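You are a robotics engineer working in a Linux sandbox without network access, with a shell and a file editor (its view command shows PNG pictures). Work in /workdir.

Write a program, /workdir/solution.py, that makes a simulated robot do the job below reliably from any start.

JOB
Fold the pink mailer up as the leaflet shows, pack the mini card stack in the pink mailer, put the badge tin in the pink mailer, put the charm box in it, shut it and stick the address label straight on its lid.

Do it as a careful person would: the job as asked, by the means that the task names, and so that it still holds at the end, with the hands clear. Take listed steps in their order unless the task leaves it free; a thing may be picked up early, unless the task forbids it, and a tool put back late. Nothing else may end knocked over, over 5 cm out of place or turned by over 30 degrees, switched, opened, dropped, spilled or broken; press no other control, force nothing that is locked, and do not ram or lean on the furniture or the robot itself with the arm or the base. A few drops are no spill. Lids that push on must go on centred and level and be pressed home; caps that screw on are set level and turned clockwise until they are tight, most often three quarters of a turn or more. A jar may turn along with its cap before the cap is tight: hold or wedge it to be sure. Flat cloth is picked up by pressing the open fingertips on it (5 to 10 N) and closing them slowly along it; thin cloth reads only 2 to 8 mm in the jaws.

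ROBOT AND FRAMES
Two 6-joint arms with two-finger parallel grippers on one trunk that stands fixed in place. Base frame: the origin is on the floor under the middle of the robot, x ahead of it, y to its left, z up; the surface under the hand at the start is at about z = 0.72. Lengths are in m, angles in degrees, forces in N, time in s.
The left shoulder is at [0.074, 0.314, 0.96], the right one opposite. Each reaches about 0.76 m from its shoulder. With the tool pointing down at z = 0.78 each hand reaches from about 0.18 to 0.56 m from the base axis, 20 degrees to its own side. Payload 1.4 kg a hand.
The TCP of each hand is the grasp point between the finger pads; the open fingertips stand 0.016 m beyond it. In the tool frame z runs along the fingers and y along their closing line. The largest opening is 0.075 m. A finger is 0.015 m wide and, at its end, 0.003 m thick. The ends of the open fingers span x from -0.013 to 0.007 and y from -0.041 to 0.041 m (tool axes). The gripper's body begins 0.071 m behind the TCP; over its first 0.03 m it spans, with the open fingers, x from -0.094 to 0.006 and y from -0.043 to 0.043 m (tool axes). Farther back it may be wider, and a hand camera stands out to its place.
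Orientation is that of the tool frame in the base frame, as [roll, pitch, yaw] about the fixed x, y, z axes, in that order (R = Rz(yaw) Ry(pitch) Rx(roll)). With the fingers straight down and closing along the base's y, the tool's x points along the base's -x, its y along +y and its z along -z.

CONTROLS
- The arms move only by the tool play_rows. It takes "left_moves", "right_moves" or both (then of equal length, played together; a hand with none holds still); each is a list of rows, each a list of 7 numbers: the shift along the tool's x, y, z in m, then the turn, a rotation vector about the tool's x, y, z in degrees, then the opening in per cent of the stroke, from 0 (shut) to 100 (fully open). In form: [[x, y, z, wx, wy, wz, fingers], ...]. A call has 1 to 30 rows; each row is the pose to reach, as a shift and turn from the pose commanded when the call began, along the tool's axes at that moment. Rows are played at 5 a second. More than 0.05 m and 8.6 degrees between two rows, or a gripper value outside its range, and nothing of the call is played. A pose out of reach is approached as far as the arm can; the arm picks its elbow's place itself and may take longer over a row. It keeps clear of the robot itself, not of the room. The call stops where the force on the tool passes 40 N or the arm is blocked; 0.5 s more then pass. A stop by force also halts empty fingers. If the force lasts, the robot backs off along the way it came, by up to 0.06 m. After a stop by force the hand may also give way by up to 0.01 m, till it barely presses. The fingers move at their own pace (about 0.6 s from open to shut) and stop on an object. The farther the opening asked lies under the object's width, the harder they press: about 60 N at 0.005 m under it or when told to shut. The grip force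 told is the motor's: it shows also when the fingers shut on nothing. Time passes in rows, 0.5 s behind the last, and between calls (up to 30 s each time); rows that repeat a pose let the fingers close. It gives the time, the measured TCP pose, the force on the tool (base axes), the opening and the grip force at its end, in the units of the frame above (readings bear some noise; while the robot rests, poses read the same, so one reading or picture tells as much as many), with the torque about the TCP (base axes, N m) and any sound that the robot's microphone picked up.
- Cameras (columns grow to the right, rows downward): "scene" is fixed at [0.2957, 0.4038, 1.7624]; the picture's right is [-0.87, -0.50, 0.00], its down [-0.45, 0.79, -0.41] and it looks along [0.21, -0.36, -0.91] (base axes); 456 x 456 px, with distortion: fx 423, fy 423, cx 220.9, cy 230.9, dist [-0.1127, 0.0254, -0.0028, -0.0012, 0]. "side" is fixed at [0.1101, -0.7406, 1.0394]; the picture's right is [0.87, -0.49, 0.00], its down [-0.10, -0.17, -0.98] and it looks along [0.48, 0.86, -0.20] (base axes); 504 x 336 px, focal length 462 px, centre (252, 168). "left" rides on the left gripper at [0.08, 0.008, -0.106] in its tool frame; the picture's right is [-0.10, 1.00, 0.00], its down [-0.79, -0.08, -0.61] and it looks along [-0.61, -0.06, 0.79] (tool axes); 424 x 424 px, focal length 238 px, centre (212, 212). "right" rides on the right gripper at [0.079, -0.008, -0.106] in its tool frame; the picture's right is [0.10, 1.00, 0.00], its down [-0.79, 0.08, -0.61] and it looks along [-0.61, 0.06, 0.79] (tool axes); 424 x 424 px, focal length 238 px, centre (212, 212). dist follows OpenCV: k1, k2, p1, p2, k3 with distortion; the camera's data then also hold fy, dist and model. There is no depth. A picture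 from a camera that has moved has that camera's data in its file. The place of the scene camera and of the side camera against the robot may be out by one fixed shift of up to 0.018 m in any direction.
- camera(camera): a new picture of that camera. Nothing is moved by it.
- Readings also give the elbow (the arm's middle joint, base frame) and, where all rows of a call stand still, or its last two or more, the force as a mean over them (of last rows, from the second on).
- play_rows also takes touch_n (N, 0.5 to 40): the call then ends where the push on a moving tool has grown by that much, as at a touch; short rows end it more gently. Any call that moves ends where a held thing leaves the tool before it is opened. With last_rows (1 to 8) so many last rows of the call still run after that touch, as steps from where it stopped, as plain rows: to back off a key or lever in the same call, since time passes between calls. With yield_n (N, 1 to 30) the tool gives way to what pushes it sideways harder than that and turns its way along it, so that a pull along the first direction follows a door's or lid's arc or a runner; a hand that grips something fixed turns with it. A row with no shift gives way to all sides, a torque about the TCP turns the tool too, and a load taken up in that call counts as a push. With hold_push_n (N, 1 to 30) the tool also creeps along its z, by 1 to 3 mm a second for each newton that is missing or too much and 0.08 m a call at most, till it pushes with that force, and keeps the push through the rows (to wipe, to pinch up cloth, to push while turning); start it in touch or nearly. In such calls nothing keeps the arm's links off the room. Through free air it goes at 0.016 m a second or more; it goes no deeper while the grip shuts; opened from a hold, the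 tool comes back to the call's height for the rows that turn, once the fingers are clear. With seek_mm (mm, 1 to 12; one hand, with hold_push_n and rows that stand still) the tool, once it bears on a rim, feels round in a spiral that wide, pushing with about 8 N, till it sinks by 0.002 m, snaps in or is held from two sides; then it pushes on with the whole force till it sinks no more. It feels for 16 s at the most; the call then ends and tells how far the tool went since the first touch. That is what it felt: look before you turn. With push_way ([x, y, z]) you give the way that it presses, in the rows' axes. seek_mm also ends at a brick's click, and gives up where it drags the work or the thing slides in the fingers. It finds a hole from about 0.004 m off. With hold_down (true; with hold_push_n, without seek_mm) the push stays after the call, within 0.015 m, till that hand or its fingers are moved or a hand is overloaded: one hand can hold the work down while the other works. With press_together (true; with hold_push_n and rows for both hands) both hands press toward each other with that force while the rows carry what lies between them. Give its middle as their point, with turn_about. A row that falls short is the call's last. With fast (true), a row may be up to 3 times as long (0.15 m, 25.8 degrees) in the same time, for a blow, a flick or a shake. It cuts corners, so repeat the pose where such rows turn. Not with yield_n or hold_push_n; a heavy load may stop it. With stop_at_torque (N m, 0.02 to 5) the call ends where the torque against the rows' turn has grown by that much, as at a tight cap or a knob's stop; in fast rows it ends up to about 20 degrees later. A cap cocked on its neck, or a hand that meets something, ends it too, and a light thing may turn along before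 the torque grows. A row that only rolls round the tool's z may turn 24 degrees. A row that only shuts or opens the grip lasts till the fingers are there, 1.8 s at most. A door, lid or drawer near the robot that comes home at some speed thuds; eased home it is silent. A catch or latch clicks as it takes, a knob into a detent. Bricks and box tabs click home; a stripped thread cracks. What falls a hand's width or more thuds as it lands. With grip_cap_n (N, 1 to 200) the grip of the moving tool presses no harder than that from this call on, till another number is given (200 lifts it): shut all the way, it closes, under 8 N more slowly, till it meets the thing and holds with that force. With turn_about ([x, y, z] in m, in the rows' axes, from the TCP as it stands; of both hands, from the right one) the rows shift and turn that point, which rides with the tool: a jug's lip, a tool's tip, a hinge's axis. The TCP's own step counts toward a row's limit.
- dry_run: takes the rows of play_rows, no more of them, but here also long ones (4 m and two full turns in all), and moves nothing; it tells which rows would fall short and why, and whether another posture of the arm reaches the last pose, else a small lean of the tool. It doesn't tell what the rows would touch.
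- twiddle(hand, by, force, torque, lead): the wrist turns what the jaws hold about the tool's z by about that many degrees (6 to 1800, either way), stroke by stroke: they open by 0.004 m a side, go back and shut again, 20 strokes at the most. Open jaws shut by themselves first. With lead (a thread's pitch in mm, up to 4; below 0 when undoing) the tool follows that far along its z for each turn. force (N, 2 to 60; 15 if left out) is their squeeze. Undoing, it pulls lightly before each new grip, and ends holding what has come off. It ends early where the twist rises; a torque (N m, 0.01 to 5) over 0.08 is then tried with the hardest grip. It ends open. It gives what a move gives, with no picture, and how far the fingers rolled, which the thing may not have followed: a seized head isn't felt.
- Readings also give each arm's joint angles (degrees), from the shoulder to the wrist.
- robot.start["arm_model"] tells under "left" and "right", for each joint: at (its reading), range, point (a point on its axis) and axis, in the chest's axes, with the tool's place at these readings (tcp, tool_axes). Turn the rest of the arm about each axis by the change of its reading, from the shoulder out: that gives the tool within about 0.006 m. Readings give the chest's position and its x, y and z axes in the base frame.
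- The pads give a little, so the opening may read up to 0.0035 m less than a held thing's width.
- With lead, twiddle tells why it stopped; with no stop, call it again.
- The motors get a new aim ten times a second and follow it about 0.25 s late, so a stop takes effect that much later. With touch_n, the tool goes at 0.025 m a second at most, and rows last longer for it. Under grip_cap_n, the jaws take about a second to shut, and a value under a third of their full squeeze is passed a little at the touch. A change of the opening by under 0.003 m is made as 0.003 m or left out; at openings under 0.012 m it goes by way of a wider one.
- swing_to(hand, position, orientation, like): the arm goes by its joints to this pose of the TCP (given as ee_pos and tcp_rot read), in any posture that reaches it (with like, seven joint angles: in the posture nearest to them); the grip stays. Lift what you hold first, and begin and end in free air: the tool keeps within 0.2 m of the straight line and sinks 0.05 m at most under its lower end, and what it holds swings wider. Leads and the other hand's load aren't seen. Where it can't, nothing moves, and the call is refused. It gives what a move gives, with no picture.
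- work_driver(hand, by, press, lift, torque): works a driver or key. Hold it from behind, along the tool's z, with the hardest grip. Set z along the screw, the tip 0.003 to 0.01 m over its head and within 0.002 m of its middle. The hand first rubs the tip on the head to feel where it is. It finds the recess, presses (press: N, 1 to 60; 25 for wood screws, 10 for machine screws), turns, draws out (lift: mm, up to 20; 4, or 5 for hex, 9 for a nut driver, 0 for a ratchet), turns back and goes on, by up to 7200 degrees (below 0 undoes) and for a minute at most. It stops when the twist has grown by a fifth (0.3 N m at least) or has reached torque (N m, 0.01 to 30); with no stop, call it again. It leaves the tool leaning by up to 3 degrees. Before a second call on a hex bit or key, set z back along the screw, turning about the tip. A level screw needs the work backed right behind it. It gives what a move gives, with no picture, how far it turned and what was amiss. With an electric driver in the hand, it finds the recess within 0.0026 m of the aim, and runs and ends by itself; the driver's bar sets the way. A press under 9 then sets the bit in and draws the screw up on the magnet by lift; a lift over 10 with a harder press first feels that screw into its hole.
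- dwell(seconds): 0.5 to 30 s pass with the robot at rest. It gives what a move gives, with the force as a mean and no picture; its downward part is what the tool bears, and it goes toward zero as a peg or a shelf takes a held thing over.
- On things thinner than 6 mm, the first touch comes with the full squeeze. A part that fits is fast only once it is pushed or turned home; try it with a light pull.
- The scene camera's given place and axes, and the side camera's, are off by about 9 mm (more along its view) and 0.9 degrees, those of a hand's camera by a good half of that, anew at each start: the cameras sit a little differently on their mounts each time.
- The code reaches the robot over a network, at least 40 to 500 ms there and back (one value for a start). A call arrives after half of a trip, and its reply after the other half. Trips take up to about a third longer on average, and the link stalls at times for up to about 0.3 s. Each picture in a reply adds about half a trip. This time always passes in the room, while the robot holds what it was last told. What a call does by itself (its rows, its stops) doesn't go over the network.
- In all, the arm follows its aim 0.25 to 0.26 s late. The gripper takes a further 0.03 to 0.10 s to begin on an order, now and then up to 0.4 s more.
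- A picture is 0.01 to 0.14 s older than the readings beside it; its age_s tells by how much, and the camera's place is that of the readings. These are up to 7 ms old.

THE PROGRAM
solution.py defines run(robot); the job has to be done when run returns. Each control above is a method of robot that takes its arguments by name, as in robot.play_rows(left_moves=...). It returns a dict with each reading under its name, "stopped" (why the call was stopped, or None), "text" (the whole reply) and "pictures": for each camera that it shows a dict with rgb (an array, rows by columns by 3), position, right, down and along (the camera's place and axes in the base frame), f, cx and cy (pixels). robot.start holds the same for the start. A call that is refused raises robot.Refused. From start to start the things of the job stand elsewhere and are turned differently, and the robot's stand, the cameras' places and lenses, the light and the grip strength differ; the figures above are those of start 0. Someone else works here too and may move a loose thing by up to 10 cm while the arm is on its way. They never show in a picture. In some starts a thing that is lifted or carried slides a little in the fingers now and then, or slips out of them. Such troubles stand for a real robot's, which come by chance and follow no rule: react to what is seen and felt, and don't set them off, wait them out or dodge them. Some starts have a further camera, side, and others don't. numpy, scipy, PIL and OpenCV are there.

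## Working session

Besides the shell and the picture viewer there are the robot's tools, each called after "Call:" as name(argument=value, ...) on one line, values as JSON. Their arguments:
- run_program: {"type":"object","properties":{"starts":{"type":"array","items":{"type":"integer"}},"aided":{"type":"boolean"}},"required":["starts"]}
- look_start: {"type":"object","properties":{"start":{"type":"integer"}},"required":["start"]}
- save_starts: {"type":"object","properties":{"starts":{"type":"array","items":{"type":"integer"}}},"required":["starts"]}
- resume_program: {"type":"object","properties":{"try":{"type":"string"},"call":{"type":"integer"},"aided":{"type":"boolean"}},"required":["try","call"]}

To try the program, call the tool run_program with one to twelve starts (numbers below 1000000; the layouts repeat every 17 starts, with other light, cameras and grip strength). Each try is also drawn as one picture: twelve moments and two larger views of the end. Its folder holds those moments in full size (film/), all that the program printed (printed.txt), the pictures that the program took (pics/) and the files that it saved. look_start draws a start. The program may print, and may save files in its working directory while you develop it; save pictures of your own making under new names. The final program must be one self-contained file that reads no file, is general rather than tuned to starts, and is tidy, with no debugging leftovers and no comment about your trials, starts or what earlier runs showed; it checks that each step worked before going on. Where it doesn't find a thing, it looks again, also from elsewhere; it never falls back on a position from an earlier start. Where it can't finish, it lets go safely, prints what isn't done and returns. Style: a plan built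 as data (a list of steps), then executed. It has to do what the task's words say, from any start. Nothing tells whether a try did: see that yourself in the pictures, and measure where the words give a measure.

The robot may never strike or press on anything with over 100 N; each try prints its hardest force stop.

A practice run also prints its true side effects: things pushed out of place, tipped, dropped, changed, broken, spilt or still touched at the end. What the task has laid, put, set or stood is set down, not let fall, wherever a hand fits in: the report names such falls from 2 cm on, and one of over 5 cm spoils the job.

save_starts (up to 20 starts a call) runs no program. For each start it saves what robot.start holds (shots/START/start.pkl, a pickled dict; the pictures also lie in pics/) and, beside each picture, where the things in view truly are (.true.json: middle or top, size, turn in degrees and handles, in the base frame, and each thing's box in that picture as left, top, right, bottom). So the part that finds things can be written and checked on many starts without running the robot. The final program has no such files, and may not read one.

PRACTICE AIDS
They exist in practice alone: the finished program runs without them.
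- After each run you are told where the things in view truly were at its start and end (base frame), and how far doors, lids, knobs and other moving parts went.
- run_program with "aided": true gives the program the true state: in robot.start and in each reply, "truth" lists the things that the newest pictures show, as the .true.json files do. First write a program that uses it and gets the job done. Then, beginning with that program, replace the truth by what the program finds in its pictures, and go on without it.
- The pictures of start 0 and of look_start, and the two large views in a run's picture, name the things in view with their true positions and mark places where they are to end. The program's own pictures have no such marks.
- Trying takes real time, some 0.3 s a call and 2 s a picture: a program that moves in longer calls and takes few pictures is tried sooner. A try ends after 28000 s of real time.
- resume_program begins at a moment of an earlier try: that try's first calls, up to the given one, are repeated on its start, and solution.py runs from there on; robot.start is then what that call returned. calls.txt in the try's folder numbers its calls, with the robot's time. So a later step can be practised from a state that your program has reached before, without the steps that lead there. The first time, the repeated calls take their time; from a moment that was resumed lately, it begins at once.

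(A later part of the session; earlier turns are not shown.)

```bash
cd /workdir; head -c 28000 src/f_fold.py
```

```text
# ---------------------------------------------------------------- folding

Work = namedtuple("Work", "effort side stages pin mailer")
EASY, HARD = 35.0, 90.0
ASKEW, SQUARE = flat_pose(395, -65, 30), flat_pose(400, -50, 4)


def settled(angle, seconds=0.0):
    """The angle that a crease springs back to after it was held at this one."""
    return max(angle - 7, 0) * (0.63 - 0.13 * np.exp(-seconds / 12))


def resistance(panel, angle, rest):
    """The moment that it takes to fold a panel to an angle from the one that it rests at."""
    outline = PANELS[panel].outline
    return np.ptp(outline[outline[:, 0] == 0, 1]) * np.clip((angle - rest) / (0.6 * rest + 10), 0, 1.05)


def chain(side, outer=0.0, top=0.0, inner=0.0):
    """Hinge angles of a side's outer wall, wall top and inner wall."""
    return {f"{SIDE[side]} outer wall": outer, f"{SIDE[side]} wall top": top, f"{SIDE[side]} inner wall": inner}


def fingertip(finger=0, opening=0.0):
    """The end of one finger (+1 or -1 along the closing line) or of both, in the tool's frame."""
    return FINGERTIP + vec(0, finger * (opening / 2 + 1.5), 0)


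def touching(attitudes, frame, panel, out, along, edge):
    """Poses in which the shut fingers lie against a panel's outer face with their tips at a spot, and how far off the face these are.

    Fingers that meet the panel's free edge first do so as far from their tips as the spot lies from that edge.
    """
    if edge:
        axis = attitudes[:, :3, 2] @ frame[:3, :3]
        slant = np.clip(atan(-axis[:, 2], -axis[:, 0]), 0, 90) * (axis[:, 2] < 0)
        out = out + (PANELS[panel].outline[:, 0].max() - out) * (1 - cos(slant)) + 4 * sin(slant)
    poses = placed(attitudes, (frame @ shift(out, along))[..., :3, 3])
    centres, radii = gripper_balls(0, 0)
    own = BEHIND_TIP[:len(radii)] < 65
    local = apply(inv(frame) @ poses, centres[own])
    offs = np.where(beside(panel, local) < radii[own], radii[own] + local[..., 2], 0).clip(0)
    off, webs = offs.max(-1), centres[own, 0] < -10
    return shift(*np.outer(-frame[:3, 2], off + CARD / 2)) @ poses, np.where(offs[:, webs].max(-1) > offs[:, ~webs].max(-1), np.inf, off)


def skimming(attitudes, point, finger=0, opening=0.0):
    """Poses with a fingertip over this point and the finger's lowest part at its height."""
    poses = placed(attitudes, point, fingertip(finger, opening))
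    centres, radii = gripper_balls(opening, 0)
    end = (BEHIND_TIP[:len(radii)] < 12) & (finger * centres[:, 1] >= 0)
    return shift(z=point[2] - (apply(poses, centres[end])[..., 2] - radii[end]).min(-1)) @ poses


def aside(mailer, side, poses):
    """A cost that keeps a hand's body on its own side of the mailer."""
    return np.maximum(200 - side * apply(inv(mailer.pose) @ poses, vec(-30, 0, -130))[..., 1], 0) / 100


def lying(mailer):
    return {name: frame for name, frame in mailer.frames().items() if frame[2, 2] > cos(4) and frame[2, 3] < TABLE + 12}


def off_card(mailer, poses):
    """An infinite cost for poses in which the fingertips are not well on a panel that lies on the table."""
    off = np.min([beside(name, apply(inv(frame) @ poses, FINGERTIP)) for name, frame in lying(mailer).items()], axis=0)
    return np.where(off > -6, np.inf, 0)


def pinning(mailer, spots, force):
    """A stage in which the shut fingers pin the card to the table at one of some spots, given in the mailer's frame."""
    attitudes = flat_pose(0, 0, heading_of(mailer.pose), 0) @ ATTITUDES[-ATTITUDES[:, 2, 2] > cos(50)]
    down = np.concatenate([skimming(attitudes, apply(mailer.pose, vec(*spot, CARD))) for spot in spots])
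    return Stage(down, 0, mailer, tuple(lying(mailer)), off_card(mailer, down) + 8 * (1 + down[:, 2, 2]), wrench(-force * UP), ALONE)


def pinning_base(mailer, spots, force=20.0):
    """Like `pinning`, but the nearer to the middle of the base, the better."""
    pin = pinning(mailer, spots, force)
    tips = apply(inv(mailer.pose) @ pin.poses, FINGERTIP)[:, :2]
    return pin._replace(cost=pin.cost + ((tips / (16, 28)) ** 2).sum(1) + HARD * (np.abs(tips[:, 1]) > EAR_HINGE))


def gripping(frame, out, along, tilt, flip):
    """Poses that grip a panel with the fingertips at a spot, from its free edge, turned by `tilt` in its plane."""
    return frame @ shift(out, along) @ turn(2, tilt) @ turn(1, -90) @ turn(2, 90 * flip) @ shift(*-FINGERTIP)


def gripping_front(mailer, side, force=16.0):
    """A stage in which the fingers keep the front wall upright and press the mailer down by it."""
    along, tilt, flip = grid(-side * vec(-30, 26, 40, 54), range(-60, 61, 10), (1, -1))
    state = mailer.folded({"front wall": 88})
    return Stage(gripping(state.frames()["front wall"], 42, along, tilt, flip), 44, state, ("front wall",),
                 (tilt / 40) ** 2 + (along / 30) ** 2, wrench(-force * UP), ALONE)


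def meeting(mailer, pin):
    """The poses of a hold, moved along with the panel that it is on to where that stands."""
    panel = (*pin.touches, "base")[0]
    return mailer.frames()[panel] @ inv(pin.mailer.frames()[panel]) @ pin.poses


def standoff(mailer, pin):
    """Where a hand sets out from to hold the mailer."""
    return meeting(mailer, pin) @ shift(z=-70 if pin.opening else -60)


def holding(cell, side, pin, work):
    """Of the ways in which a hand can hold the mailer, one that leaves room for the other hand's coming work."""
    pin = pin._replace(cost=pin.cost + 3 * aside(cell.mailer, side, pin.poses))
    stages = [pin, Stage(standoff(cell.mailer, pin), pin.opening, cell.mailer, other=ALONE)]
    stages += [pin._replace(poses=stage.mailer.pose @ inv(pin.mailer.pose) @ pin.poses, mailer=stage.mailer, other=posture(cell, -side, stage))
               for stage in work[::-1]]
    return cell.choose(side, stages)[0]


def posture(cell, side, stage):
    return cell.arms[side].solve(stage.poses)[0], stage.opening, stage.force


def plan_work(cell, side, stages, alike=0, pins=None):
    """Choose one hand's way through some stages and, if it is to do so, how the other hand holds the mailer meanwhile."""
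    stages, pin = [stage._replace(other=ALONE) for stage in stages], None
    for _ in range(2):
        way = picks(stages, cell.thread(side, stages, alike))
        effort = cell.effort
        if pins is None:
            break
        pin = holding(cell, -side, pins, way)
        effort += cell.effort
        if cell.effort < 16:
            break
        stages = [stage._replace(other=posture(cell, -side, pin)) for stage in stages]
    return Work(effort, side, way, pin, cell.mailer)


def easiest(planner, options):
    """Some work, planned with whichever of these options makes it easiest; None if none makes it possible."""
    works = []
    for option in options:
        with suppress(Trouble):
            works.append(planner(option))
        if works and works[-1].effort < EASY:
            break
    return min(works, key=lambda work: work.effort, default=None)


def following(cell, stages, planned):
    """Stages moved along with the mailer, which stood at `planned` when they were made."""
    motion = cell.mailer.pose @ inv(planned.pose)
    if np.linalg.norm(apply(motion, planned.pose[:3, 3]) - planned.pose[:3, 3]) > 20 or abs(heading_of(motion)) > 8:
        raise Trouble("the mailer has moved")
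    return [stage._replace(poses=motion @ stage.poses, mailer=stage.mailer.folded({}, motion @ stage.mailer.pose)) for stage in stages]


def hold(cell, side, stage):
    """Come down on the mailer along the fingers, shut them and stay pressed on it."""
    cell.travel(side, standoff(cell.mailer, stage), stage.opening)
    look(cell, side)
    met, down = meeting(cell.mailer, stage), following(cell, [stage], stage.mailer)[0]
    rows = cell.track(side, [Way(shift(z=8) @ met)], 12)
    rows += cell.track(side, [Way(met)] + [Way(None, 0)] * 4 * bool(stage.opening) + [Way(down.poses), Way(None, None, stage.force)], 4, rows)
    cell.play({side: rows})
    cell.mailer = cell.mailer.folded({panel: stage.mailer.angles[panel] for panel in stage.touches[:1]})


def lift_off(cell, side, opening=None, distance=60):
    """Take the push away, open the fingers and back off, as nearly along them as there is room."""
    arm = cell.arms[side]
    if opening:
        cell.move(side, Way(None), Way(None, opening), rest=1, grip_cap_n=200)
    swerves = np.stack(grid((0, -0.4, 0.4), (0, -0.4, 0.4), (0, 0.6, 3)), 1)
    ways, cost = distance * unit(swerves - arm.target[:3, 2]), np.minimum(np.linalg.norm(swerves, axis=1), 1) * 8
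    for share in (0.2, 0.5, 1):
        joints, room = arm.solve(shift(*share * ways.T) @ arm.target)
        short = np.minimum([room - 3, *cell.margins(side, joints, Stage(None, arm.grip, cell.mailer)).values()], 0)
        cost += (short ** 2).sum(0) / 4 + 1000 * (room < 0)
    cell.move(side, Way(None), Way(shift(*ways[cost.argmin()]) @ arm.target), pace=15)


def reach(cell, work):
    """Bring a hand to the start of its work; gives the stages, fitted to where the mailer is then seen."""
    cell.travel(work.side, following(cell, work.stages, work.mailer)[0].poses, work.stages[0].opening)
    look(cell, work.side)
    return following(cell, work.stages, work.mailer)


def begin(cell, work):
    """Like `reach`, after the other hand has taken hold of the mailer or has made room."""
    cell.park(work.side if work.pin else -work.side)
    if work.pin:
        hold(cell, -work.side, work.pin)
    return reach(cell, work)


def review(cell, side, *choices):
    """See from above, with a hand's camera, what some work has come to; the other hand makes room unless it holds the mailer."""
    if not cell.arms[-side].force.any():
        cell.park(-side)
    try:
        cell.travel(side, overlooking(cell, side, apply(cell.mailer.pose, vec(0, 0, 50)), (230, 270, 310), cell.mailer.pose[:3, :3] @ vec(0.25, 0, -1)))
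    except Trouble:
        cell.park(side)
        side = None
    look(cell, side, choices)


def place_of(pose):
    return np.r_[pose[:2, 3], heading_of(pose)]


def between(start, goal, share):
    """A pose on the table part of the way from one to another."""
    return flat_pose(*(start + (goal - start) * share)[:2, 3], heading_of(start) + wrap(heading_of(goal) - heading_of(start)) * share)


def remoteness(start, goal):
    """How far one pose on the table is from another, counting a degree as three millimetres."""
    return np.linalg.norm(np.r_[(goal - start)[:2, 3], 3 * wrap(heading_of(goal) - heading_of(start))])


def drawn(mailer, spot, goal):
    """How near to a goal one pull at a spot brings the flat mailer; off its middle, a pull also turns it."""
    lever = np.subtract(spot, (53, 0))
    spin = vec(-lever[1], lever[0]) / (lever @ lever + 21000)
    rates = np.vstack([np.eye(2) + np.outer((spot[1], -spot[0]), spin), 3 * np.degrees(spin)])
    wanted = inv(mailer.pose) @ goal
    pull = np.linalg.lstsq(rates, np.r_[wanted[:2, 3], 3 * heading_of(wanted)], rcond=None)[0]
    return mailer.pose @ flat_pose(*rates @ pull * (1, 1, 1 / 3) * min(1, 70 / np.linalg.norm(pull)), z=0)


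def dragging(mailer, spot, goal):
    """Stages in which the shut fingertips press on the card and draw it along; they slip on it by most of its way."""
    pull = apply(inv(mailer.pose) @ goal, vec(*spot, 0)) - vec(*spot, 0)
    down = pinning(mailer, [spot - 0.4 * pull[:2]], 4.0)
    way, stages = mailer.pose[:3, :3] @ (1.8 * pull + 6 * unit(pull)), []
    for share in (0, 0.5, 1):
        state, poses = mailer.folded({}, between(mailer.pose, goal, share)), shift(*share * way) @ down.poses
        stages.append(down._replace(poses=poses, mailer=state, cost=3 * down.cost + (off_card(state, poses) if share == 1 else 0)))
    above = [stage._replace(poses=shift(z=height) @ stage.poses, force=FREE, cost=0.0)
             for stage, height in ((stages[0], 60), (stages[0], 8), (stages[0], 0), (stages[-1], 60))]
    return above[:3] + stages + above[3:]


def towing(mailer, goal):
    """Stages in which the fingers take the standing front wall and carry the mailer by it."""
    along, tilt, flip = grid((-40, -25, 25, 40), range(-45, 46, 15), (1, -1))
    stages = []
    for share, out, opening, lift in ((0, 95, 40, 0), (0, 40, 40, 0), (0, 40, 0, 0), (0, 40, 0, 3), (0.5, 40, 0, 3), (1, 40, 0, 3),
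                                      (1, 40, 0, 0), (1, 40, 40, 0), (1, 95, 40, 0)):
        state = mailer.folded({}, between(mailer.pose, goal, share))
        poses = shift(z=lift) @ gripping(state.frames()["front wall"], out, along, tilt, flip)
        stages.append(Stage(poses, opening, state, ("front wall",), (tilt / 45) ** 2 + (along / 40) ** 2 / 3))
    return stages


def next_stroke(cell, goal, tow):
    """The work that brings the mailer nearest to a goal in one go; None if there is none that brings it much nearer."""
    mailer, far = cell.mailer, remoteness(cell.mailer.pose, goal)
    if tow:
        strokes = [(None, between(mailer.pose, goal, share * min(1, 200 / far))) for share in (1, 0.6, 0.3)]
    else:
        spots = [(0, 0), (83, 0), (165, 0), (235, 0)] + [(0, side * y) for side in SIDE for y in (60, 120, 180)]
        strokes = [(spot, between(mailer.pose, drawn(mailer, spot, goal), share)) for spot in spots for share in (1, 0.6)]
    here = place_of(mailer.pose)
    crowded = sweeping(cell, here, np.array([place_of(aim) for _, aim in strokes])) - crowding(cell, np.array([here, place_of(goal)])).max()
    left = [remoteness(aim, goal) for _, aim in strokes] + np.maximum(crowded - 25, 0) / 4
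    best, least = None, far - 8
    for remains, (spot, aim) in sorted(zip(left, strokes), key=lambda pair: pair[0]):
        for side in SIDE if remains < least else ():
            with suppress(Trouble):
                stages = dragging(mailer, spot, aim) if spot else towing(mailer, aim)
                work = plan_work(cell, side, stages, len(stages) - 1)
                cost = remains + work.effort / 3 + np.linalg.norm((cell.arms[side].target - work.stages[0].poses)[:3, 3]) / 100
                best, least = (work, cost) if cost < least else (best, least)
    return best


def slide(cell, goal):
    """Bring the mailer as near to a place on the table as the hands can, stroke by stroke."""
    for _ in range(12):
        say("   slide", round(remoteness(cell.mailer.pose, goal)), six_of(inv(goal) @ cell.mailer.pose)[[0, 1, 5]])
        aims = (waypoint(cell, goal), goal) if remoteness(cell.mailer.pose, goal) > 20 else ()
        strokes = (next_stroke(cell, aim, tow) for tow in ([True, False] if cell.mailer.angles["front wall"] > 55 else [False]) for aim in aims)
        work = next(filter(None, strokes), None)
        if not work:
            return
        stages = begin(cell, work)
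        rows = cell.track(work.side, ways_of(stages[1:2]), 12)
        rows += cell.track(work.side, ways_of(stages[2:4]), 4, rows)
        rows += cell.track(work.side, ways_of(stages[4:]), 10, rows)
        cell.play({work.side: rows})
        cell.mailer = stages[-1].mailer
        look(cell, work.side, moved=40)


def crowding(cell, places):
    """A cost for the mailer's being too near other things, or over the table's edge, at some places (x, y, heading)."""
    mailer, poses = cell.mailer.folded({}, np.eye(4)), flat_pose(*np.moveaxis(places, -1, 0))
    corners = np.concatenate([apply(frame, np.c_[outline, np.zeros(len(outline))]) for name, frame in mailer.frames().items()
                              for ends in [PANELS[name].outline] for outline in (ends, (ends + np.roll(ends, 1, 0)) / 2)])
    corners = apply(poses, corners[np.unique((corners / 14).round(), axis=0, return_index=True)[1]])
    gaps = [(block.distance(corners).min(-1) - {"address label": 35, "mat": 3}.get(name, 15)) * (0.7 if name == "mat" else 1)
            for name, block in cell.blocks.items()]
    worked = np.array([mailer.point(name, 70, 0) for name in ("front wall", "left inner wall", "right inner wall")])
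    gaps.append(apply(inv(cell.places["table's edge"]) @ poses, worked)[..., 0].min(-1) - 10)
    return (np.minimum(gaps, 0) ** 2).sum(0) / 4


def sweeping(cell, start, goal):
    """The worst crowding on the straight way between places."""
    return crowding(cell, start + (goal - start) * np.linspace(0, 1, 6).reshape(-1, 1, 1)).max(0)


def waypoint(cell, goal):
    """The pose to make for next: the goal, or one on a way to it that keeps the mailer off the other things."""
    start, end = place_of(cell.mailer.pose), place_of(goal)
    places = np.vstack([end, np.stack(grid(range(325, 446, 30), range(-230, 71, 25), range(-20, 41, 10)), 1)])
    legs = np.linalg.norm((places - [[start], [end]]) * (1, 1, 3), axis=2)
    crowded = np.maximum(sweeping(cell, start, places), sweeping(cell, places, end)) - crowding(cell, np.array([start, end])).max()
    best = (legs.sum(0) + 2 * np.maximum(crowded - 15, 0) + 20 * (legs[1] > 0) + 1000 * (legs[0] < 35) * (legs[1] > 0)).argmin()
    return flat_pose(*places[best])


def good_places(cell, best):
    """Places that the mailer has room in, those first that are nearest to the best one and to where it is."""
    places = np.stack(grid(range(325, 446, 15), range(-230, 91, 20), range(-20, 41, 5)), 1)
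    from_best, from_here = np.linalg.norm((places - [[place_of(best)], [place_of(cell.mailer.pose)]]) * (1, 1, 3), axis=2)
    costs, chosen = (from_best / 25) ** 2 + from_here / 40 + crowding(cell, places), []
    for i in np.argsort(costs):
        if costs[i] < costs.min() + 45 and all(remoteness(pose, flat_pose(*places[i])) > 32 for pose in chosen):
            chosen.append(flat_pose(*places[i]))
    return chosen


def bring_to(cell, station):
    cell.station = station
    slide(cell, good_places(cell, station)[0])


def arranged(cell, planner, sides):
    """Some work, planned; if the arms cannot do it well where the mailer stands, it is first slid to where they can."""
    mailer, work = cell.mailer, easiest(planner, sides)
    best, least = None, work.effort - EASY if work else np.inf
    for pose in good_places(cell, cell.station)[:40] if least > HARD - EASY else ():
        cell.mailer = mailer.folded({}, pose)
        elsewhere = remoteness(mailer.pose, pose) > 22 and easiest(planner, sides)
        if elsewhere and elsewhere.effort < least:
            best, least = pose, elsewhere.effort
        if least < EASY:
            break
    cell.mailer = mailer
    if best is not None:
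        slide(cell, best)
        work = easiest(planner, sides)
    if work is None:
        raise Trouble("the arms cannot get at the work")
    return work


def eased(cell, work, hinge, seconds):
    """Keep a panel at the end of its way for a while; gives the stages that let it spring back, and where it will rest."""
    cell.wait(seconds)
    rest = settled(work[-1].mailer.angles[hinge], seconds + 2)
    back = [(stage, stage.mailer.angles[hinge]) for stage in work[-2::-1] if stage.mailer.angles[hinge] > rest - 14]
    return [stage._replace(force=stage.force * np.clip((angle - rest) / (angle - settled(angle)), 0, 1)) for stage, angle in back], rest


def prying(mailer, panel, alongs, pin, rock=32, dip=2):
    """Stages in which one finger pins the card behind a crease while the other grips the panel's edge and takes it up."""
    reach, start = PANELS[panel].outline[:, 0].max(), mailer.angles[panel]
    hinge = mailer.folded({panel: 0}).frames()[panel]
    fin, along, nod = grid((90, -90), alongs, range(-40, 41, 10))
    behind = min(OPEN - reach - 1, 16)

    def stage(tilt, gripped=False, height=0.0, force=pin, share=1.0):
        angle = start + max(tilt, 0) * (1 + behind / reach) * gripped
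        width = reach * cos(angle - tilt) + behind * cos(tilt) - 3 if gripped else OPEN
        pivot = hinge @ shift(-behind, along, CARD / 2 + height)
        poses = pivot @ turn(1, -tilt) @ shift(width / 2 + 3, 0, 6 * np.abs(sin(nod))) @ turn(0, nod) @ attitude(fin) @ shift(*-FINGERTIP)
        load = wrench(-force * UP, share * (pivot[:, :3, 3] - apply(poses, FINGERTIP)))
        return Stage(poses, reach * cos(start) - 7 if gripped else OPEN, mailer.folded({panel: angle}), (panel, PANELS[panel].parent),
                     np.abs(nod) / 30 + HARD * (panel == "front wall") * (nod != 0), load)

    return ([stage(-2, height=height, force=0) for height in (45, 18, 0)] + [stage(-2, share=0), stage(-dip, True, share=0.6)]
            + [stage(tilt, True) for tilt in (rock / 2, rock)] + [stage(rock), stage(rock / 2, height=25, force=0)])


def level(cell, side, stage):
    """Press both open fingertips down; tells how the planned poses must be moved to lie as the fingers found the work."""
    arm, correction = cell.arms[side], np.eye(4)
    ends = [fingertip(finger, stage.opening) for finger in (1, -1)]
    for _ in range(2):
        cell.move(side, Way(correction @ stage.poses, None, stage.force), pace=4)
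        planned = apply(stage.poses, ends)
        rise = apply(arm.pose, ends)[:, 2] - planned[:, 2]
        line = planned[0] - planned[1]
        tilt = unit(np.cross(line, UP)) * atan(rise[0] - rise[1], np.linalg.norm(line))
        correction = shift(z=rise.mean()) @ about(planned.mean(0), pose_of(np.r_[0, 0, 0, tilt]))
        say("   level", rise)
    return correction


def pry(cell, panel, sides, alongs, least, squeeze, pin, rock=34, pace=9, tries=6):
    """Pry a flat panel up, again and again, until it stays open by an angle."""
    alongs = [alongs[(cell.attempt - 1) % len(alongs)]] if cell.attempt else alongs
    side = arranged(cell, lambda side: plan_work(cell, side, prying(cell.mailer, panel, alongs, pin, rock), 8), sides).side
    cell.park(-side)
    variant = cell.thread(side, prying(cell.mailer, panel, alongs, pin, rock), 8)
    cell.travel(side, picks(prying(cell.mailer, panel, alongs, pin, rock), variant)[0].poses, OPEN)
    before, dip = 0, 2
    for attempt in range(tries + 1):
        cell.follow(side, picks(prying(cell.mailer, panel, alongs, pin, rock), variant)[1:2], pace=12)
        look(cell, side, [span(panel, 0, 35)] * (attempt > 0))
        stuck = attempt and cell.mailer.angles[panel] < before + 3
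        if cell.mailer.angles[panel] >= least or attempt == tries or stuck and dip == 4:
            break
        if stuck:
            pin, squeeze, dip = min(pin + 3, 22), min(squeeze + 3, 15), dip + 1
        before = cell.mailer.angles[panel]
        work = picks(prying(cell.mailer, panel, alongs, pin, rock, dip), variant)
        cell.follow(side, work[2:3], pace=5)
        correction = level(cell, side, work[3])
        work = [stage._replace(poses=correction @ stage.poses) for stage in work]
        cell.follow(side, work[3:4], pace=5)
        cell.move(side, Way(None, work[4].opening, work[4].force), pace=9, grip_cap_n=squeeze)
        cell.trace("in %.0f %.0f" % (work[4].opening, squeeze), side)
        cell.follow(side, work[5:7], pace=pace, fast=pace > 9, rest=1)
        cell.trace("up", side, SIDE[side])
        cell.follow(side, work[7:8], pace=3, grip_cap_n=200)
        cell.follow(side, work[8:], pace=12)
    cell.follow(side, picks(prying(cell.mailer, panel, alongs, pin, rock), variant)[:1], pace=15)


def paging(mailer, side, top):
    """Stages that take the lid by a wing and turn it over like a page; the card may swivel in the fingers.

    On the way back the wing is bent outward, so that it will not stand in the side wall's way.
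    """
    wall, wing = "back wall", f"{SIDE[side]} lid wing"
    tilt, bend, flip = grid(range(-50, 51, 10), range(0, 50, 8), (1, -1))
    start, ajar = mailer.angles[wall], mailer.angles[wing]

    def stage(angle, opening=0.0, least=0.0):
        state = mailer.folded({wall: angle, "lid": 0, wing: least})
        poses = gripping(state.frames()["lid"] @ PANELS[wing].hinge @ turn(1, -bend - least), 28, -side * 52, side * tilt, flip)
        return Stage(poses, opening, state, (wing, "lid"), (bend / (4 if least else 25)) ** 2 + (tilt / 50) ** 2)

    taken = stage(start, 24)._replace(mailer=mailer)
    entry = placed(taken.poses, mailer.point(wing, 60, -side * 56) + vec(0, 0, max(20 - ajar, 0) / 3))
    return ([taken._replace(poses=shift(z=30) @ entry, touches=()), taken._replace(poses=entry), taken]
            + [stage(angle, 0, -FLATTEN * np.interp(angle, (96, top), (0, 1))) for angle in np.linspace(start, top, 13)]
            + [stage(angle, 0, -FLATTEN * share) for angle, share in ((106, 0.75), (86, 0.5), (66, 0.2))])


FLATTEN = 30


def raise_back_wall(cell, side, top=128):
    wall, spots = "back wall", [(x, -side * 55) for x in (-38, -26)]
    work = begin(cell, arranged(cell, lambda side: plan_work(cell, side, paging(cell.mailer, side, top), 3, pinning_base(cell.mailer, spots, 22)), [side]))
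    cell.follow(side, work[:3], pace=7)
    cell.trace("at", side, SIDE[side])
    cell.move(side, Way(None, 0), rest=1, grip_cap_n=200)
    cell.trace("grip", side, "scene")
    cell.follow(side, work[3:9], pace=14)
    cell.trace("turn", side, "scene")
    cell.follow(side, work[9:16], pace=12)
    cell.wait(15)
    cell.trace("flat", side, "scene")
    cell.follow(side, work[16:], pace=12)
    cell.trace("back", side, "scene")
    cell.mailer = work[-1].mailer
    lift_off(cell, side, 50)
    lift_off(cell, -side)
    review(cell, side, span(wall, 0, 90), span("tuck flap", -35, 0))


def swinging(mailer, top):
    """Stages in which the fingers grip the front wall from its top edge and swing it up, pressing the mailer down by it."""
    wall, rest = "front wall", mailer.angles["front wall"]
    along, tilt, flip = grid((-68, -50, -32, 32, 50, 68), range(-70, 71, 10), (1, -1))
    start = max(rest, 36)

    def stage(angle, opening=0.0, force=4.0):
        state = mailer.folded({wall: angle})
        poses = gripping(state.frames()[wall], 44, along, tilt, flip)
        return Stage(poses, opening, state, (wall, "left front ear", "right front ear"), (tilt / 60) ** 2 + (along / 60) ** 2, wrench(-force * UP))

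    around = stage(start, 30 + 1.1 * (start - rest), 0)._replace(mailer=mailer)
    return [around._replace(poses=around.poses @ shift(z=-55)), around] + [stage(angle) for angle in np.linspace(start, top, 9)]


def swing_front_wall(cell, top=105, seconds=6):
    planned = arranged(cell, lambda side: plan_work(cell, side, swinging(cell.mailer, top), 10), (RIGHT, LEFT))
    side, work = planned.side, begin(cell, planned)
    cell.follow(side, work[:2], pace=6)
    cell.trace("at", side, SIDE[side])
    cell.move(side, Way(None, 0), rest=1, grip_cap_n=200)
    cell.trace("grip", side, "scene")
    cell.follow(side, work[2:], pace=9)
    cell.trace("turn", side, "scene")
    back, rest = eased(cell, work[2:], "front wall", seconds)
    cell.follow(side, back, pace=12)
    cell.mailer = cell.mailer.folded({"front wall": rest})
    lift_off(cell, side, 34)
    review(cell, side, span("front wall", 0, 90))


def pushing(state, side, panel, spot, rest, lengthwise=0.0, edge=False, attitudes=ATTITUDES):
    """A stage in which the shut fingers push a panel round from its outer face, and with a force toward its hinge."""
    frame = state.frames()[panel]
    poses, off = touching(flat_pose(0, 0, heading_of(state.pose), 0) @ attitudes, frame, panel, *spot, edge)
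    force = frame[:3, :3] @ vec(-lengthwise, 0, resistance(panel, state.angles[panel], rest) / spot[0])
    return Stage(poses, 0, state, (), np.where(off > 17, np.inf, (off / 7) ** 2 + aside(state, side, poses)), wrench(force))


def straddling(state, point, toward, lean, opening, touches, nods, finger=1):
    """A stage with the leading (1) or the trailing (-1) fingertip at a point; the hand may nod about the line through both."""
    nod, flip = grid(nods, (90, -90))
    poses = shift(*point) @ turn(2, heading_of(state.pose) + toward) @ turn(1, -lean) @ shift(-finger * opening / 2, 0, 5 * np.abs(sin(nod))) @ turn(0, nod) @ attitude(flip)
    return Stage(poses @ shift(*-FINGERTIP), opening, state, touches, (nod / 40) ** 2)


def coming_up(mailer, stage, away):
    """Two stag
```

```bash
cd /workdir; tail -c +28001 src/f_fold.py; cat src/e_things.py
```

```text
es that bring the fingers in beside where they begin to push."""
    return [Stage(shift(*away) @ stage.poses @ shift(z=-back), 0, mailer) for back in (60, 0)]


def from_side(side, towards, leans):
    """Closely spaced attitudes, in which a hand finds a way under a low panel."""
    fin, toward, lean = grid(range(-50, 31, 8), towards, leans)
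    return attitude(side * fin, -side * toward, lean)


def carrying_over(mailer, side, end, top, weights=()):
    """Stages in which the shut fingers get behind the front or the back wall and carry it over the base.

    Toward the end the lid may lean on the hand that holds the base.
    """
    wall = f"{END[end]} wall"
    rest, stages = mailer.angles[wall], []
    path = [(angle, 0) for angle in np.linspace(rest + 2, top, max(int((top - rest) / 13) + 1, 2))]
    for angle, weight in path + [(top + weight / 2, weight) for weight in weights]:
        state = mailer.folded({wall: angle, "lid": mailer.angles["lid"] - max(angle - 122, 0) * (end == BACK)})
        if end == FRONT:
            spot = 49, -side * np.interp(angle, (45, 90), (60, 34))
            push = pushing(state, side, wall, spot, rest, np.interp(angle, (45, 70), (1.5, 0)), True)
        else:
            attitudes = from_side(side, range(105, 156, 5), range(42, 78, 5)) if angle < 80 else ATTITUDES
            push = pushing(state, side, wall, (np.interp(angle, (70, 110), (56, 48)), side * 60), rest, attitudes=attitudes)
        down = weight * unit(state.frames()[wall][:3, 2] - UP)
        stages.append(push._replace(force=push.force + wrench(down), cost=push.cost + 2 * (weight - push.poses[:, :3, 2] @ down)))
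    return coming_up(mailer, stages[0], 16 * end * mailer.pose[:3, 0]) + stages


def chain_angles(mailer, side):
    return [mailer.angles[name] for name in chain(side)]


def raising(mailer, side):
    """Stages in which the shut fingers get under a side's flat walls, while the mailer is lifted, and push them up."""
    outer, _, inner = chain(side)
    push = []
    for angle in np.linspace(25, 86, 6):
        state = mailer.folded({outer: angle})
        force = wrench(state.frames()[outer][:3, 2] * resistance(outer, angle, 0) / 112)
        attitudes = from_side(side, range(35, 91, 5), range(54, 83, 4)) if angle < 30 else ATTITUDES
        push.append(pushing(state, side, inner, (42, side * 30), 0, attitudes=attitudes)._replace(force=force))
    lifted = mailer.folded({}, shift(z=LIFT) @ mailer.pose)
    return [Stage(shift(*side * 52 * mailer.pose[:3, 1] - 6 * UP) @ push[0].poses, 0, mailer), Stage(push[0].poses, 0, lifted)] + push


def raise_side(cell, side):
    outer, _, inner = chain(side)
    hold_for(cell, side, raising)
    work, holder = reach(cell, beside_holder(cell, side, raising)), cell.arms[-side]
    down, wall = Way(holder.target, None, holder.force), cell.mailer.frames()["front wall"]
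    cell.move(-side, Way(None), Way(shift(z=LIFT + 12 * cell.attempt) @ wall @ turn(1, 12) @ inv(wall) @ down.pose), pace=8)
    cell.trace("lifted", -side, SIDE[side])
    cell.follow(side, work[:2], pace=9)
    cell.trace("under", side, "scene")
    rows = cell.track(-side, [Way(shift(z=10) @ down.pose)], 8)
    cell.play({-side: rows + cell.track(-side, [Way(down.pose), down], 4, rows)})
    cell.trace("down", -side, "scene")
    cell.follow(side, work[2:], pace=9)
    cell.trace("up", side, "scene")
    back, rest = eased(cell, work[2:], outer, 4)
    cell.follow(side, back, pace=12)
    cell.mailer = cell.mailer.folded({outer: rest})
    lift_off(cell, side)
    review(cell, side, span(outer, 0, 70))


LIFT = 84.0
ROLL = ((10, 9, 28, 36, 28, 2.5, 0.5), (35, 9, 28, 36, 28, 2, 2), (60, 9, 27, 35, 16, 1.5, 3), (85, 9, 25, 28, 0, 1.5, 4),
        (100, 16, 26, 20, 0, 1.5, 4), (100, 38, 36, 9, 0, 1, 1), (99, 57, 48, -2, 0, 0, 0), (70, 110, 48, -6, 0, 0, -1))
KNEAD = ((0, 1, 60), (0, -18, 8), (-9, 3, 60), (7, 3, 60), (0, -18, 8), (-9, 4, 60), (7, 4, 60), (0, -22, 10), (0, -14, 6))


def rolling(mailer, side):
    """Stages in which one finger pushes a side's inner wall over the ears, the other gets behind the outer wall, and both pinch.

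    The pinch lies deep and draws upward, as the inner wall has to rise for its tab to pass over the base.
    Then the shut fingers press on the wall top, to send the tab down its slot.
    """
    outer, top, inner = chain(side)
    mailer = mailer.folded({"back wall": 90})
    raised, tipped, bent = chain_angles(mailer, side)
    fresh = np.interp(tipped + bent, (25, 60), (1, 0))
    touches, nods = carried_by(outer) + [f"{SIDE[side]} {end} ear" for end in END.values()], range(-52, 53, 4)

    def stage(tip, bend, out, lean, slack, inward, down, angle=90):
        state = mailer.folded(chain(side, angle, max(tip, tipped), max(bend, bent)))
        point = state.point(inner, out, side * 20, -CARD / 2)
        height, _, gap = apply(inv(state.frames()[outer]), point)
        behind = (gap + CARD / 2) / sin(angle + lean) + (WALL_HEIGHT - height) * max(-sin(lean), 0)
        poses = straddling(state, point, -side * 90, lean, behind + min(slack, max(slack * fresh, 3)), touches, nods)
        return poses._replace(force=wrench(-side * inward * mailer.pose[:3, 1] - down * UP))

    def press(height, opening, force=0.0):
        state = mailer.folded(chain(side, 90, 80, 100))
        poses = straddling(state, state.point(top, 6, side * 10, -CARD / 2) + height * UP, -side * 90, 0, opening, touches, nods, 0)
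        return poses._replace(force=wrench(-force * UP))

    push = [stage(0, 0, np.interp(angle + tipped + bent, (40, 85), (50, 28)), 38 + 24 * (1 - fresh) * (1 - share), slack, 1.5 * share, 0, angle)
            for share, slack in ((0, 12), (0.35, 12), (0.7, 12), (1, 26)) for angle in [raised + share * (89 - raised)]]
    clear = shift(*-16 * fresh * mailer.frames()[inner][:3, 2]) @ push[0].poses
    return ([Stage(clear @ shift(z=-back), push[0].opening + 26 * (1 - fresh), mailer) for back in (50, 0)]
            + push + [stage(*values) for values in ROLL] + [press(12, 24), press(12, 0), press(0, 0), press(0, 0, 20)])


def hold_for(cell, side, *jobs):
    """Have the other hand hold the front wall, at a place that suits some jobs on this side; it may be there already."""
    def planner(side):
        pin = gripping_front(cell.mailer, side)
        works = [plan_work(cell, side, job(pin.mailer, side), 2, pin) for job in jobs]
        return works[0]._replace(effort=max(work.effort for work in works))

    if cell.arms[-side].force.any():
        with suppress(Trouble):
            if max(beside_holder(cell, side, job).effort for job in jobs) < EASY:
                return
        lift_off(cell, -side, 34)
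    work = arranged(cell, planner, [side])
    cell.park(side)
    hold(cell, -side, work.pin)


def beside_holder(cell, side, job):
    stages = job(cell.mailer, side)
    stages = picks(stages, cell.thread(side, stages, 2))
    return Work(cell.effort, side, stages, None, cell.mailer)


def straightening(mailer, side):
    return carrying_over(mailer.folded({"back wall": min(mailer.angles["back wall"], 82)}), side, BACK, 91)


def straighten_back(cell, side):
    """Push the back wall upright: while it leans, its ears stand too high for the wall tops."""
    work = reach(cell, beside_holder(cell, side, straightening))
    cell.follow(side, work[:2], pace=9)
    cell.follow(side, work[2:], pace=6, rest=3)
    cell.trace("upright", side, "scene")
    cell.follow(side, [stage._replace(force=FREE) for stage in work[-2::-1]], pace=9)
    cell.mailer = cell.mailer.folded({"back wall": 86})


def roll_in(cell, side):
    leaning = cell.mailer.angles["back wall"] < 83 or not doubled(-side, cell)
    hold_for(cell, side, *((rolling, straightening) if leaning else (rolling,)))
    if leaning:
        straighten_back(cell, side)
    work, arm = reach(cell, beside_holder(cell, side, rolling)), cell.arms[side]
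    *push, pinch = ways_of(work[2:-4])
    clicks = cell.clicks
    cell.follow(side, work[:2], pace=9)
    cell.trace("in", side, SIDE[side])
    cell.insist(side, *push[:4], pace=8)
    cell.trace("roll", side, "scene")
    for way in push[4:]:
        cell.insist(side, way, pace=4, grip_cap_n=200)
        cell.trace("roll", side, "scene")
    tips = apply(pinch.pose, FINGERTIP)
    for lean, lift, squeeze in KNEAD:
        if cell.clicks == clicks and (lift >= 0 or arm.width < 4 * CARD):
            rocked = about(tips, pose_of(np.r_[0, 0, 0, -side * lean * cell.mailer.pose[:3, 0]])) @ pinch.pose
            cell.insist(side, Way(shift(z=-3 * (lift < 0)) @ rocked, 0, wrench(lift * UP)), pace=4, rest=4, grip_cap_n=squeeze)
            cell.trace("pinch %d %d" % (lean, lift), side, "scene")
    pinched = arm.width < 4 * CARD
    cell.insist(side, Way(None), rest=2)
    off = (inv(cell.mailer.pose) @ shift(*apply(arm.pose, FINGERTIP)))[1, 3] - side * EAR_HINGE
    cell.move(side, Way(None, 24), rest=2, grip_cap_n=200)
    cell.trace("open %.1f" % off, side, SIDE[side])
    cell.mailer = cell.mailer.folded(chain(side, 90, 90, 90) if pinched else chain(side, 54, 58, 40))
    for aside in (0, -2, 2) if pinched else ():
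        above, *press = [way._replace(pose=shift(*(off + aside) * cell.mailer.pose[:3, 1]) @ way.pose) for way in ways_of(work[-4:])]
        cell.move(side, *[above] * (not aside), press[0], pace=8, rest=2)
        cell.move(side, *press[1:], pace=4, rest=4)
        cell.trace("press", side, "scene")
        if cell.clicks > clicks:
            break
    lift_off(cell, side)
    lift_off(cell, -side, 34)
    review(cell, side, *walls_in_doubt(side))


def doubled(side, cell):
    return min(chain_angles(cell.mailer, side)) > 70


def walls_in_doubt(side):
    outer, top, inner = chain(side)
    return [[chain(side, 90, 90, 90)] + [chain(side, *angles) for angles in zip(*grid(range(0, 71, 5), (0, 30), (0, 35, 72)))],
            span(outer, 0, 90), span(inner, 0, 100)]


def stepwise(cell, side, stages, **options):
    if not STEP: return cell.follow(side, stages, **options)
    for stage in stages:
        cell.follow(side, [stage], **options); cell.trace("F%.1f" % np.linalg.norm(stage.force[:3]), side, "scene")


STEP = 0


def carry_over(cell, end, top, weights, seconds):
    wall = f"{END[end]} wall"
    spots = vec((12, 20), (12, 42), (24, 25), (24, 48), (33, 52)) if end == BACK else vec((24, 48), (22, 60), (22, 72), (22, 102))
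    planned = arranged(cell, lambda side: plan_work(cell, side, carrying_over(cell.mailer, side, end, top, weights), 2,
                                                    pinning_base(cell.mailer, spots * (-end, -side), 20 if end == BACK else 25)), (end, -end))
    side, work = planned.side, begin(cell, planned)
    cell.follow(side, work[:2], pace=9)
    cell.trace("in", side)
    cell.follow(side, work[2:-len(weights)], pace=8)
    cell.trace("over", side, "scene")
    for stage in work[-len(weights):]:
        cell.follow(side, [stage], pace=8)
        cell.trace("bear", side, "scene")
    back, rest = eased(cell, work, wall, seconds)
    cell.trace("held", side, "scene")
    cell.follow(side, back, pace=12)
    cell.mailer = cell.mailer.folded({wall: rest})
    lift_off(cell, side)
    lift_off(cell, -side)
    splayed = [{f"{name} {END[end]} ear": angle for name in SIDE.values()} for angle in range(-24, 1, 4)]
    review(cell, side, span(wall, 40, 92), splayed)


def turning_in(mailer, side, flap, spot, top):
    """Stages in which the shut fingers push an ear or a wing round toward the inside."""
    rest, wall = mailer.angles[flap], mailer.angles["back wall"]
    give = 8 * (PANELS[flap].parent == "back wall")
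    push = [pushing(mailer.folded({flap: angle, "back wall": wall + give * np.interp(angle, (0, 15, 75, 110), (0, 1, 1, 0))}), side, flap, spot, rest)
            for angle in np.linspace(rest + 2, top, int((top - rest) / 16) + 2)]
    return coming_up(mailer, push[0], -14 * mailer.frames()[flap][:3, 2] + 4 * UP) + push


def fold_ear(cell, side, end, top=153, seconds=8):
    ear, spots = f"{SIDE[side]} {END[end]} ear", [(x, -side * y) for x in (-16, 0, 16) for y in (15, 42)]
    work = begin(cell, arranged(cell, lambda side: plan_work(cell, side, turning_in(cell.mailer, side, ear, (34, -side * end * 17), top), 2,
                                                             pinning_base(cell.mailer, spots, 22)), [side]))
    cell.follow(side, work[:2], pace=9)
    cell.trace("in", side, SIDE[side])
    stepwise(cell, side, work[2:], pace=9)
    back, rest = eased(cell, work, ear, seconds)
    cell.trace("held", side, "scene")
    cell.follow(side, back, pace=12)
    cell.mailer = cell.mailer.folded({ear: rest})
    lift_off(cell, side)
    lift_off(cell, -side)
    review(cell, side, span(f"{END[end]} wall", 60, 95), span(ear, 0, 110))
# ---------------------------------------------------------------- seeing the other things

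Face = namedtuple("Face", "colours points outward sides", defaults=((1, -1),))
Thing = namedtuple("Thing", "faces size centre ranges")


def rim(corners, height, closed=True):
    """Points along an outline that runs anticlockwise, and their outward directions."""
    corners = np.array(corners, float)
    lines = list(zip(corners, np.roll(corners, -1, 0)))[:len(corners) - 1 + closed]
    gap = sum(np.linalg.norm(b - a) for a, b in lines) / 36
    spots = [(*(a + (b - a) * (k + 0.5) / n), height, *(unit(b - a)[::-1] * (1, -1)), 0)
             for a, b in lines for n in [max(round(np.linalg.norm(b - a) / gap), 1)] for k in range(n)]
    return np.split(np.array(spots), 2, axis=1)


def oblong(length, width, x=0.0):
    return [(x + a * length / 2, b * width / 2) for a, b in ((-1, -1), (1, -1), (1, 1), (-1, 1))]


def disc(diameter):
    return [(cos(angle) * diameter / 2, sin(angle) * diameter / 2) for angle in range(0, 360, 15)]


MAT_TOP, FEEDER_TOP, ITEM_HEIGHT = 6.0, 75.0, 16.0
LABEL_LENGTH, LABEL_WIDTH = 78.0, 54.0
ANYWHERE = (330, 650, 90)
THINGS = {
    "mat": Thing([Face(("blue",), *rim(oblong(280, 180), MAT_TOP))], (280, 180, MAT_TOP), 0, ANYWHERE),
    "address label": Thing([Face(("white", "paper"), *rim(oblong(LABEL_LENGTH, LABEL_WIDTH), FEEDER_TOP)),
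                            Face(("slate",), *rim([(-8, -59), (104, -59), (104, 59), (-8, 59)], FEEDER_TOP, False), (1, 0))],
                           (144, 118, FEEDER_TOP), 32, ANYWHERE),
    "leaflet": Thing([Face(("paper", "white", "red"), *rim([(50, 210), (0, 210), (0, -210), (50, -210)], 4, False), (1, 0)),
                      Face(("wood",), *rim([(0, 210), (0, -210)], 4, False), (-1, 1))], (160, 420, 300), 80, (220, 400, 25)),
    "table's edge": Thing([Face(("wood", "pink", "blue"), *rim([(0, 300), (0, -300)], 0, False))], (0, 0, 0), 0, (330, 0, 15)),
    "mini card stack": Thing([Face(("white", "paper", "teal"), *rim(oblong(85, 54), MAT_TOP + 11))],
                             (85, 54, MAT_TOP + ITEM_HEIGHT), 0, (220, 220, 90)),
    "badge tin": Thing([Face(("yellow",), *rim(disc(42), MAT_TOP + ITEM_HEIGHT))], (52, 52, MAT_TOP + ITEM_HEIGHT), 0, (220, 220, 0)),
    "charm box": Thing([Face(("purple", "lilac"), *rim(oblong(62, 42), MAT_TOP + 9))], (62, 42, MAT_TOP + ITEM_HEIGHT), 0, (220, 220, 90))}
ITEMS = ("mini card stack", "badge tin", "charm box")


def likeness(picture, colours):
    """How surely each pixel has one of these colours rather than another one that there is to see."""
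    apart = np.log(cv2.GaussianBlur(picture.rgb, (0, 0), 0.5) / picture.cast + 8)[..., None, :] - np.log(np.add(list(COLOURS.values()), 8))
    light = apart.mean(-1)
    squares = ((apart - light[..., None]) ** 2).sum(-1) / 0.12 ** 2 + (light / 0.35) ** 2
    odds = np.exp(squares.min(-1, keepdims=True) - squares)
    return np.where(picture.covered, 0.3, odds @ np.isin(list(COLOURS), colours) / odds.sum(-1)).astype(np.float32)


def locate(picture, thing, near, ranges):
    """Where a picture shows a thing, within ranges of x, y and heading from a pose; None if it is not made out there."""
    images = [likeness(picture, face.colours) for face in thing.faces]
    radius = max(np.linalg.norm(thing.faces[0].points[:, :2], axis=1))
    pixel = np.linalg.norm(picture.eye - near[:3, 3]) / picture.focal[0]
    steps = np.geomspace(min(radius / 4, 16), pixel / 5, 5)

    def template(step):
        depth = np.clip(step, 1.6 * pixel, None) + 1.5
        return [(image, np.concatenate([face.points - depth * face.outward, face.points + depth * face.outward]),
                 np.repeat(face.sides, len(face.points)) / len(face.points)) for image, face in zip(images, thing.faces)]

    pose = scan(picture, near, ranges, steps, radius, template)
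    picture.rating = min(picture.at(image, picture.project(apply(pose, points))) @ weights for image, points, weights in template(pixel))
    return pose if picture.rating > 0.4 else None


def note_place(cell, name, pose):
    thing = THINGS[name]
    if name in ITEMS and "mat" in cell.blocks:
        on_mat = cell.blocks["mat"].distance(vec(*pose[:2, 3], TABLE + 1)) < 0
        pose = flat_pose(*pose[:2, 3], heading_of(pose), TABLE - MAT_TOP * (not on_mat))
    cell.places[name] = pose
    if thing.size[2]:
        cell.blocks[name] = Block(pose @ shift(thing.centre, 0, thing.size[2] / 2), thing.size)


def survey(cell, picture, names):
    """Find things in a picture of the whole table; tells which of them it does not show."""
    missing = []
    for name in names:
        thing, middle = THINGS[name], flat_pose({"leaflet": 740, "table's edge": 150}.get(name, 450), 0, 0)
        areas = [(middle, thing.ranges)]
        if name in ITEMS:
            areas = [(cell.places.get("mat", middle), thing.ranges), (middle @ shift(y=150), (250, 420, thing.ranges[2]))]
        pose = next((pose for area in areas for pose in [locate(picture, thing, *area)] if pose is not None), None)
        if pose is None:
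            missing.append(name)
        else:
            note_place(cell, name, pose)
    return missing


def seek(cell, names):
    """Find things on the table, from as many places as it takes."""
    for picture in overviews(cell):
        names = survey(cell, picture, names)
        if not names:
            return
    raise Trouble(f"the {names[0]} is not seen")


def find_everything(cell):
    seek(cell, list(THINGS))
    calibrate(cell)
    seek(cell, list(THINGS))
```

```bash
cd /workdir; for s in 85 35 19 20 38 74 25 27 28 30 31 33; do echo "== $s"; awk '/^>>/{st=$0; sub(/ \[.*/,"",st)} /RESCUE|LOOK FAILED/{print st, $0}' runs/051_start$s/out.txt | cut -c1-170; done
```

```text
== 85
>> roll the left inner wall in    RESCUE {'liw': (0, 85.1)}
>> pack the charm box    RESCUE {'riw': (4, 88.0)}
>> shut the lid    RESCUE [-20.9   0.2   1.2  -0.2   0.5   0.1]
>> press the label on    RESCUE [ 8.6  1.3  0.9  0.6 -0.2  0.9]
== 35
>> fold the right wing in    RESCUE {'rlw': (0, 102.5)}
>> shut the lid    RESCUE {'l': (-4, 60.1), 'tf': (58, 86.8)}
>> shut the lid    RESCUE [-19.1   9.7   0.4  -0.3   0.4   0.2]
>> shut the lid    RESCUE {'l': (84, 39.5)}
== 19
>> fold the left front ear in    RESCUE [-7.6  1.2  0.3 -0.6 -0.8 -0.2]
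>> pack the mini card stack    LOOK FAILED
>> pack the badge tin    LOOK FAILED
>> pack the charm box    LOOK FAILED
>> fold the left wing in    RESCUE {'llw': (94, 103.1)}
>> fold the right wing in    RESCUE {'rlw': (94, 103.1)}
>> shut the lid    LOOK FAILED
>> shut the lid    RESCUE {'l': (0, 18.8), 'tf': (58, 68.6)}
>> shut the lid    RESCUE [-126.4  199.8    0.9   -0.3   -0.    33.3]
>> shut the lid    RESCUE {'l': (49, 18.8), 'tf': (40, 68.6)}
== 20
>> roll the left inner wall in    RESCUE {'liw': (0, 87.9)}
>> shut the lid    RESCUE {'tf': (100, 88.1)}
== 38
>> roll the left inner wall in    RESCUE {'liw': (0, 90.0)}
>> pack the mini card stack    LOOK FAILED
>> lay the label on the lid    RESCUE [  1.7 -12.6   1.6  -0.5  -0.    0.3]
>> lay the label on the lid    RESCUE [ 2.4 -7.8  1.  -0.1 -0.1 -0. ]
>> press the label on    RESCUE [ -0.8 -12.3   1.1  -0.3  -0.3  -0.1]
>> press the label on    RESCUE [-1.6 -9.2  0.4 -0.1 -0.2 -0.3]
== 74
>> roll the left inner wall in    RESCUE {'rfe': (94, 85.0)}
>> roll the left inner wall in    RESCUE {'liw': (0, 92.0)}
>> pack the badge tin    RESCUE {'riw': (0, 85.4)}
>> fold the right wing in    RESCUE {'llw': (89, 103.1)}
>> fold the right wing in    RESCUE {'rlw': (0, 101.9)}
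>> shut the lid    RESCUE [ 21.4 -10.4  -0.7  -0.2   0.2  -0.4]
>> shut the lid    RESCUE {'low': (77, 89.6)}
>> shut the lid    RESCUE {'tf': (93, 68.6)}
== 25
>> roll the left inner wall in    RESCUE {'rfe': (93, 147.1)}
>> roll the left inner wall in    RESCUE {'rfe': (147, 91.7)}
>> roll the left inner wall in    RESCUE {'rfe': (93, 145.0)}
>> roll the left inner wall in    RESCUE {'rfe': (145, 91.7)}
>> roll the left inner wall in    RESCUE {'rfe': (92, 139.1)}
>> raise the right outer wall    RESCUE {'rfe': (139, 91.6)}
>> roll the right inner wall in    RESCUE {'riw': (0, 89.8)}
>> roll the right inner wall in    RESCUE {'riw': (0, 89.8)}
>> pack the mini card stack    RESCUE {'riw': (0, 89.8)}
>> shut the lid    LOOK FAILED
>> shut the lid    RESCUE {'l': (2, 16.7)}
>> shut the lid    RESCUE [-266.   169.9    2.    -0.7   -0.3   58.9]
>> shut the lid    RESCUE {'l': (81, 16.7), 'tf': (77, 65.7)}
>> shut the lid    RESCUE {'l': (28, 16.7)}
== 27
>> raise the front wall    RESCUE {'rbe': (0, -13.6)}
>> roll the left inner wall in    RESCUE {'liw': (0, 94.9)}
>> roll the right inner wall in    RESCUE {'riw': (78, 86.6)}
>> shut the lid    RESCUE {'tf': (100, 88.1)}
== 28
>> fold the left front ear in    RESCUE {'fw': (92, 71.8)}
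>> roll the left inner wall in    RESCUE {'liw': (0, 90.8)}
>> shut the lid    RESCUE {'tf': (100, 88.1)}
== 30
>> roll the left inner wall in    RESCUE {'low': (53, 41.9)}
>> roll the left inner wall in    RESCUE [-9.9  1.   3.1 -0.2  1.   0.6]
>> roll the left inner wall in    RESCUE {'liw': (74, 91.2)}
>> fold the right wing in    LOOK FAILED
>> shut the lid    RESCUE {'l': (7, 16.8)}
>> shut the lid    RESCUE [-26.9   7.8   5.2  -0.9   0.4  -0.1]
== 31
>> roll the right inner wall in    RESCUE {'rwt': (85, 94.1)}
>> roll the right inner wall in    RESCUE [8.  0.7 0.  0.  0.  0.3]
>> pack the mini card stack    LOOK FAILED
>> pack the badge tin    LOOK FAILED
>> pack the badge tin    RESCUE {'riw': (-2, 85.4)}
>> press the label on    RESCUE {'l': (83, 91.5)}
== 33
>> roll the left inner wall in    RESCUE {'lwt': (90, 81.8), 'liw': (38, 97.4)}
>> pack the mini card stack    LOOK FAILED
>> pack the mini card stack    LOOK FAILED
>> shut the lid    LOOK FAILED
>> shut the lid    RESCUE {'l': (0, 20.1)}
>> shut the lid    RESCUE [-100.5  197.4    1.7   -0.4    0.3   25. ]
>> shut the lid    RESCUE {'l': (66, 20.1)}
>> press the label on    RESCUE [ 7.3  0.5  3.2 -0.2 -0.6  0.3]
>> press the label on    RESCUE [ 7.   0.2  1.   0.1 -0.2  1.1]
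```

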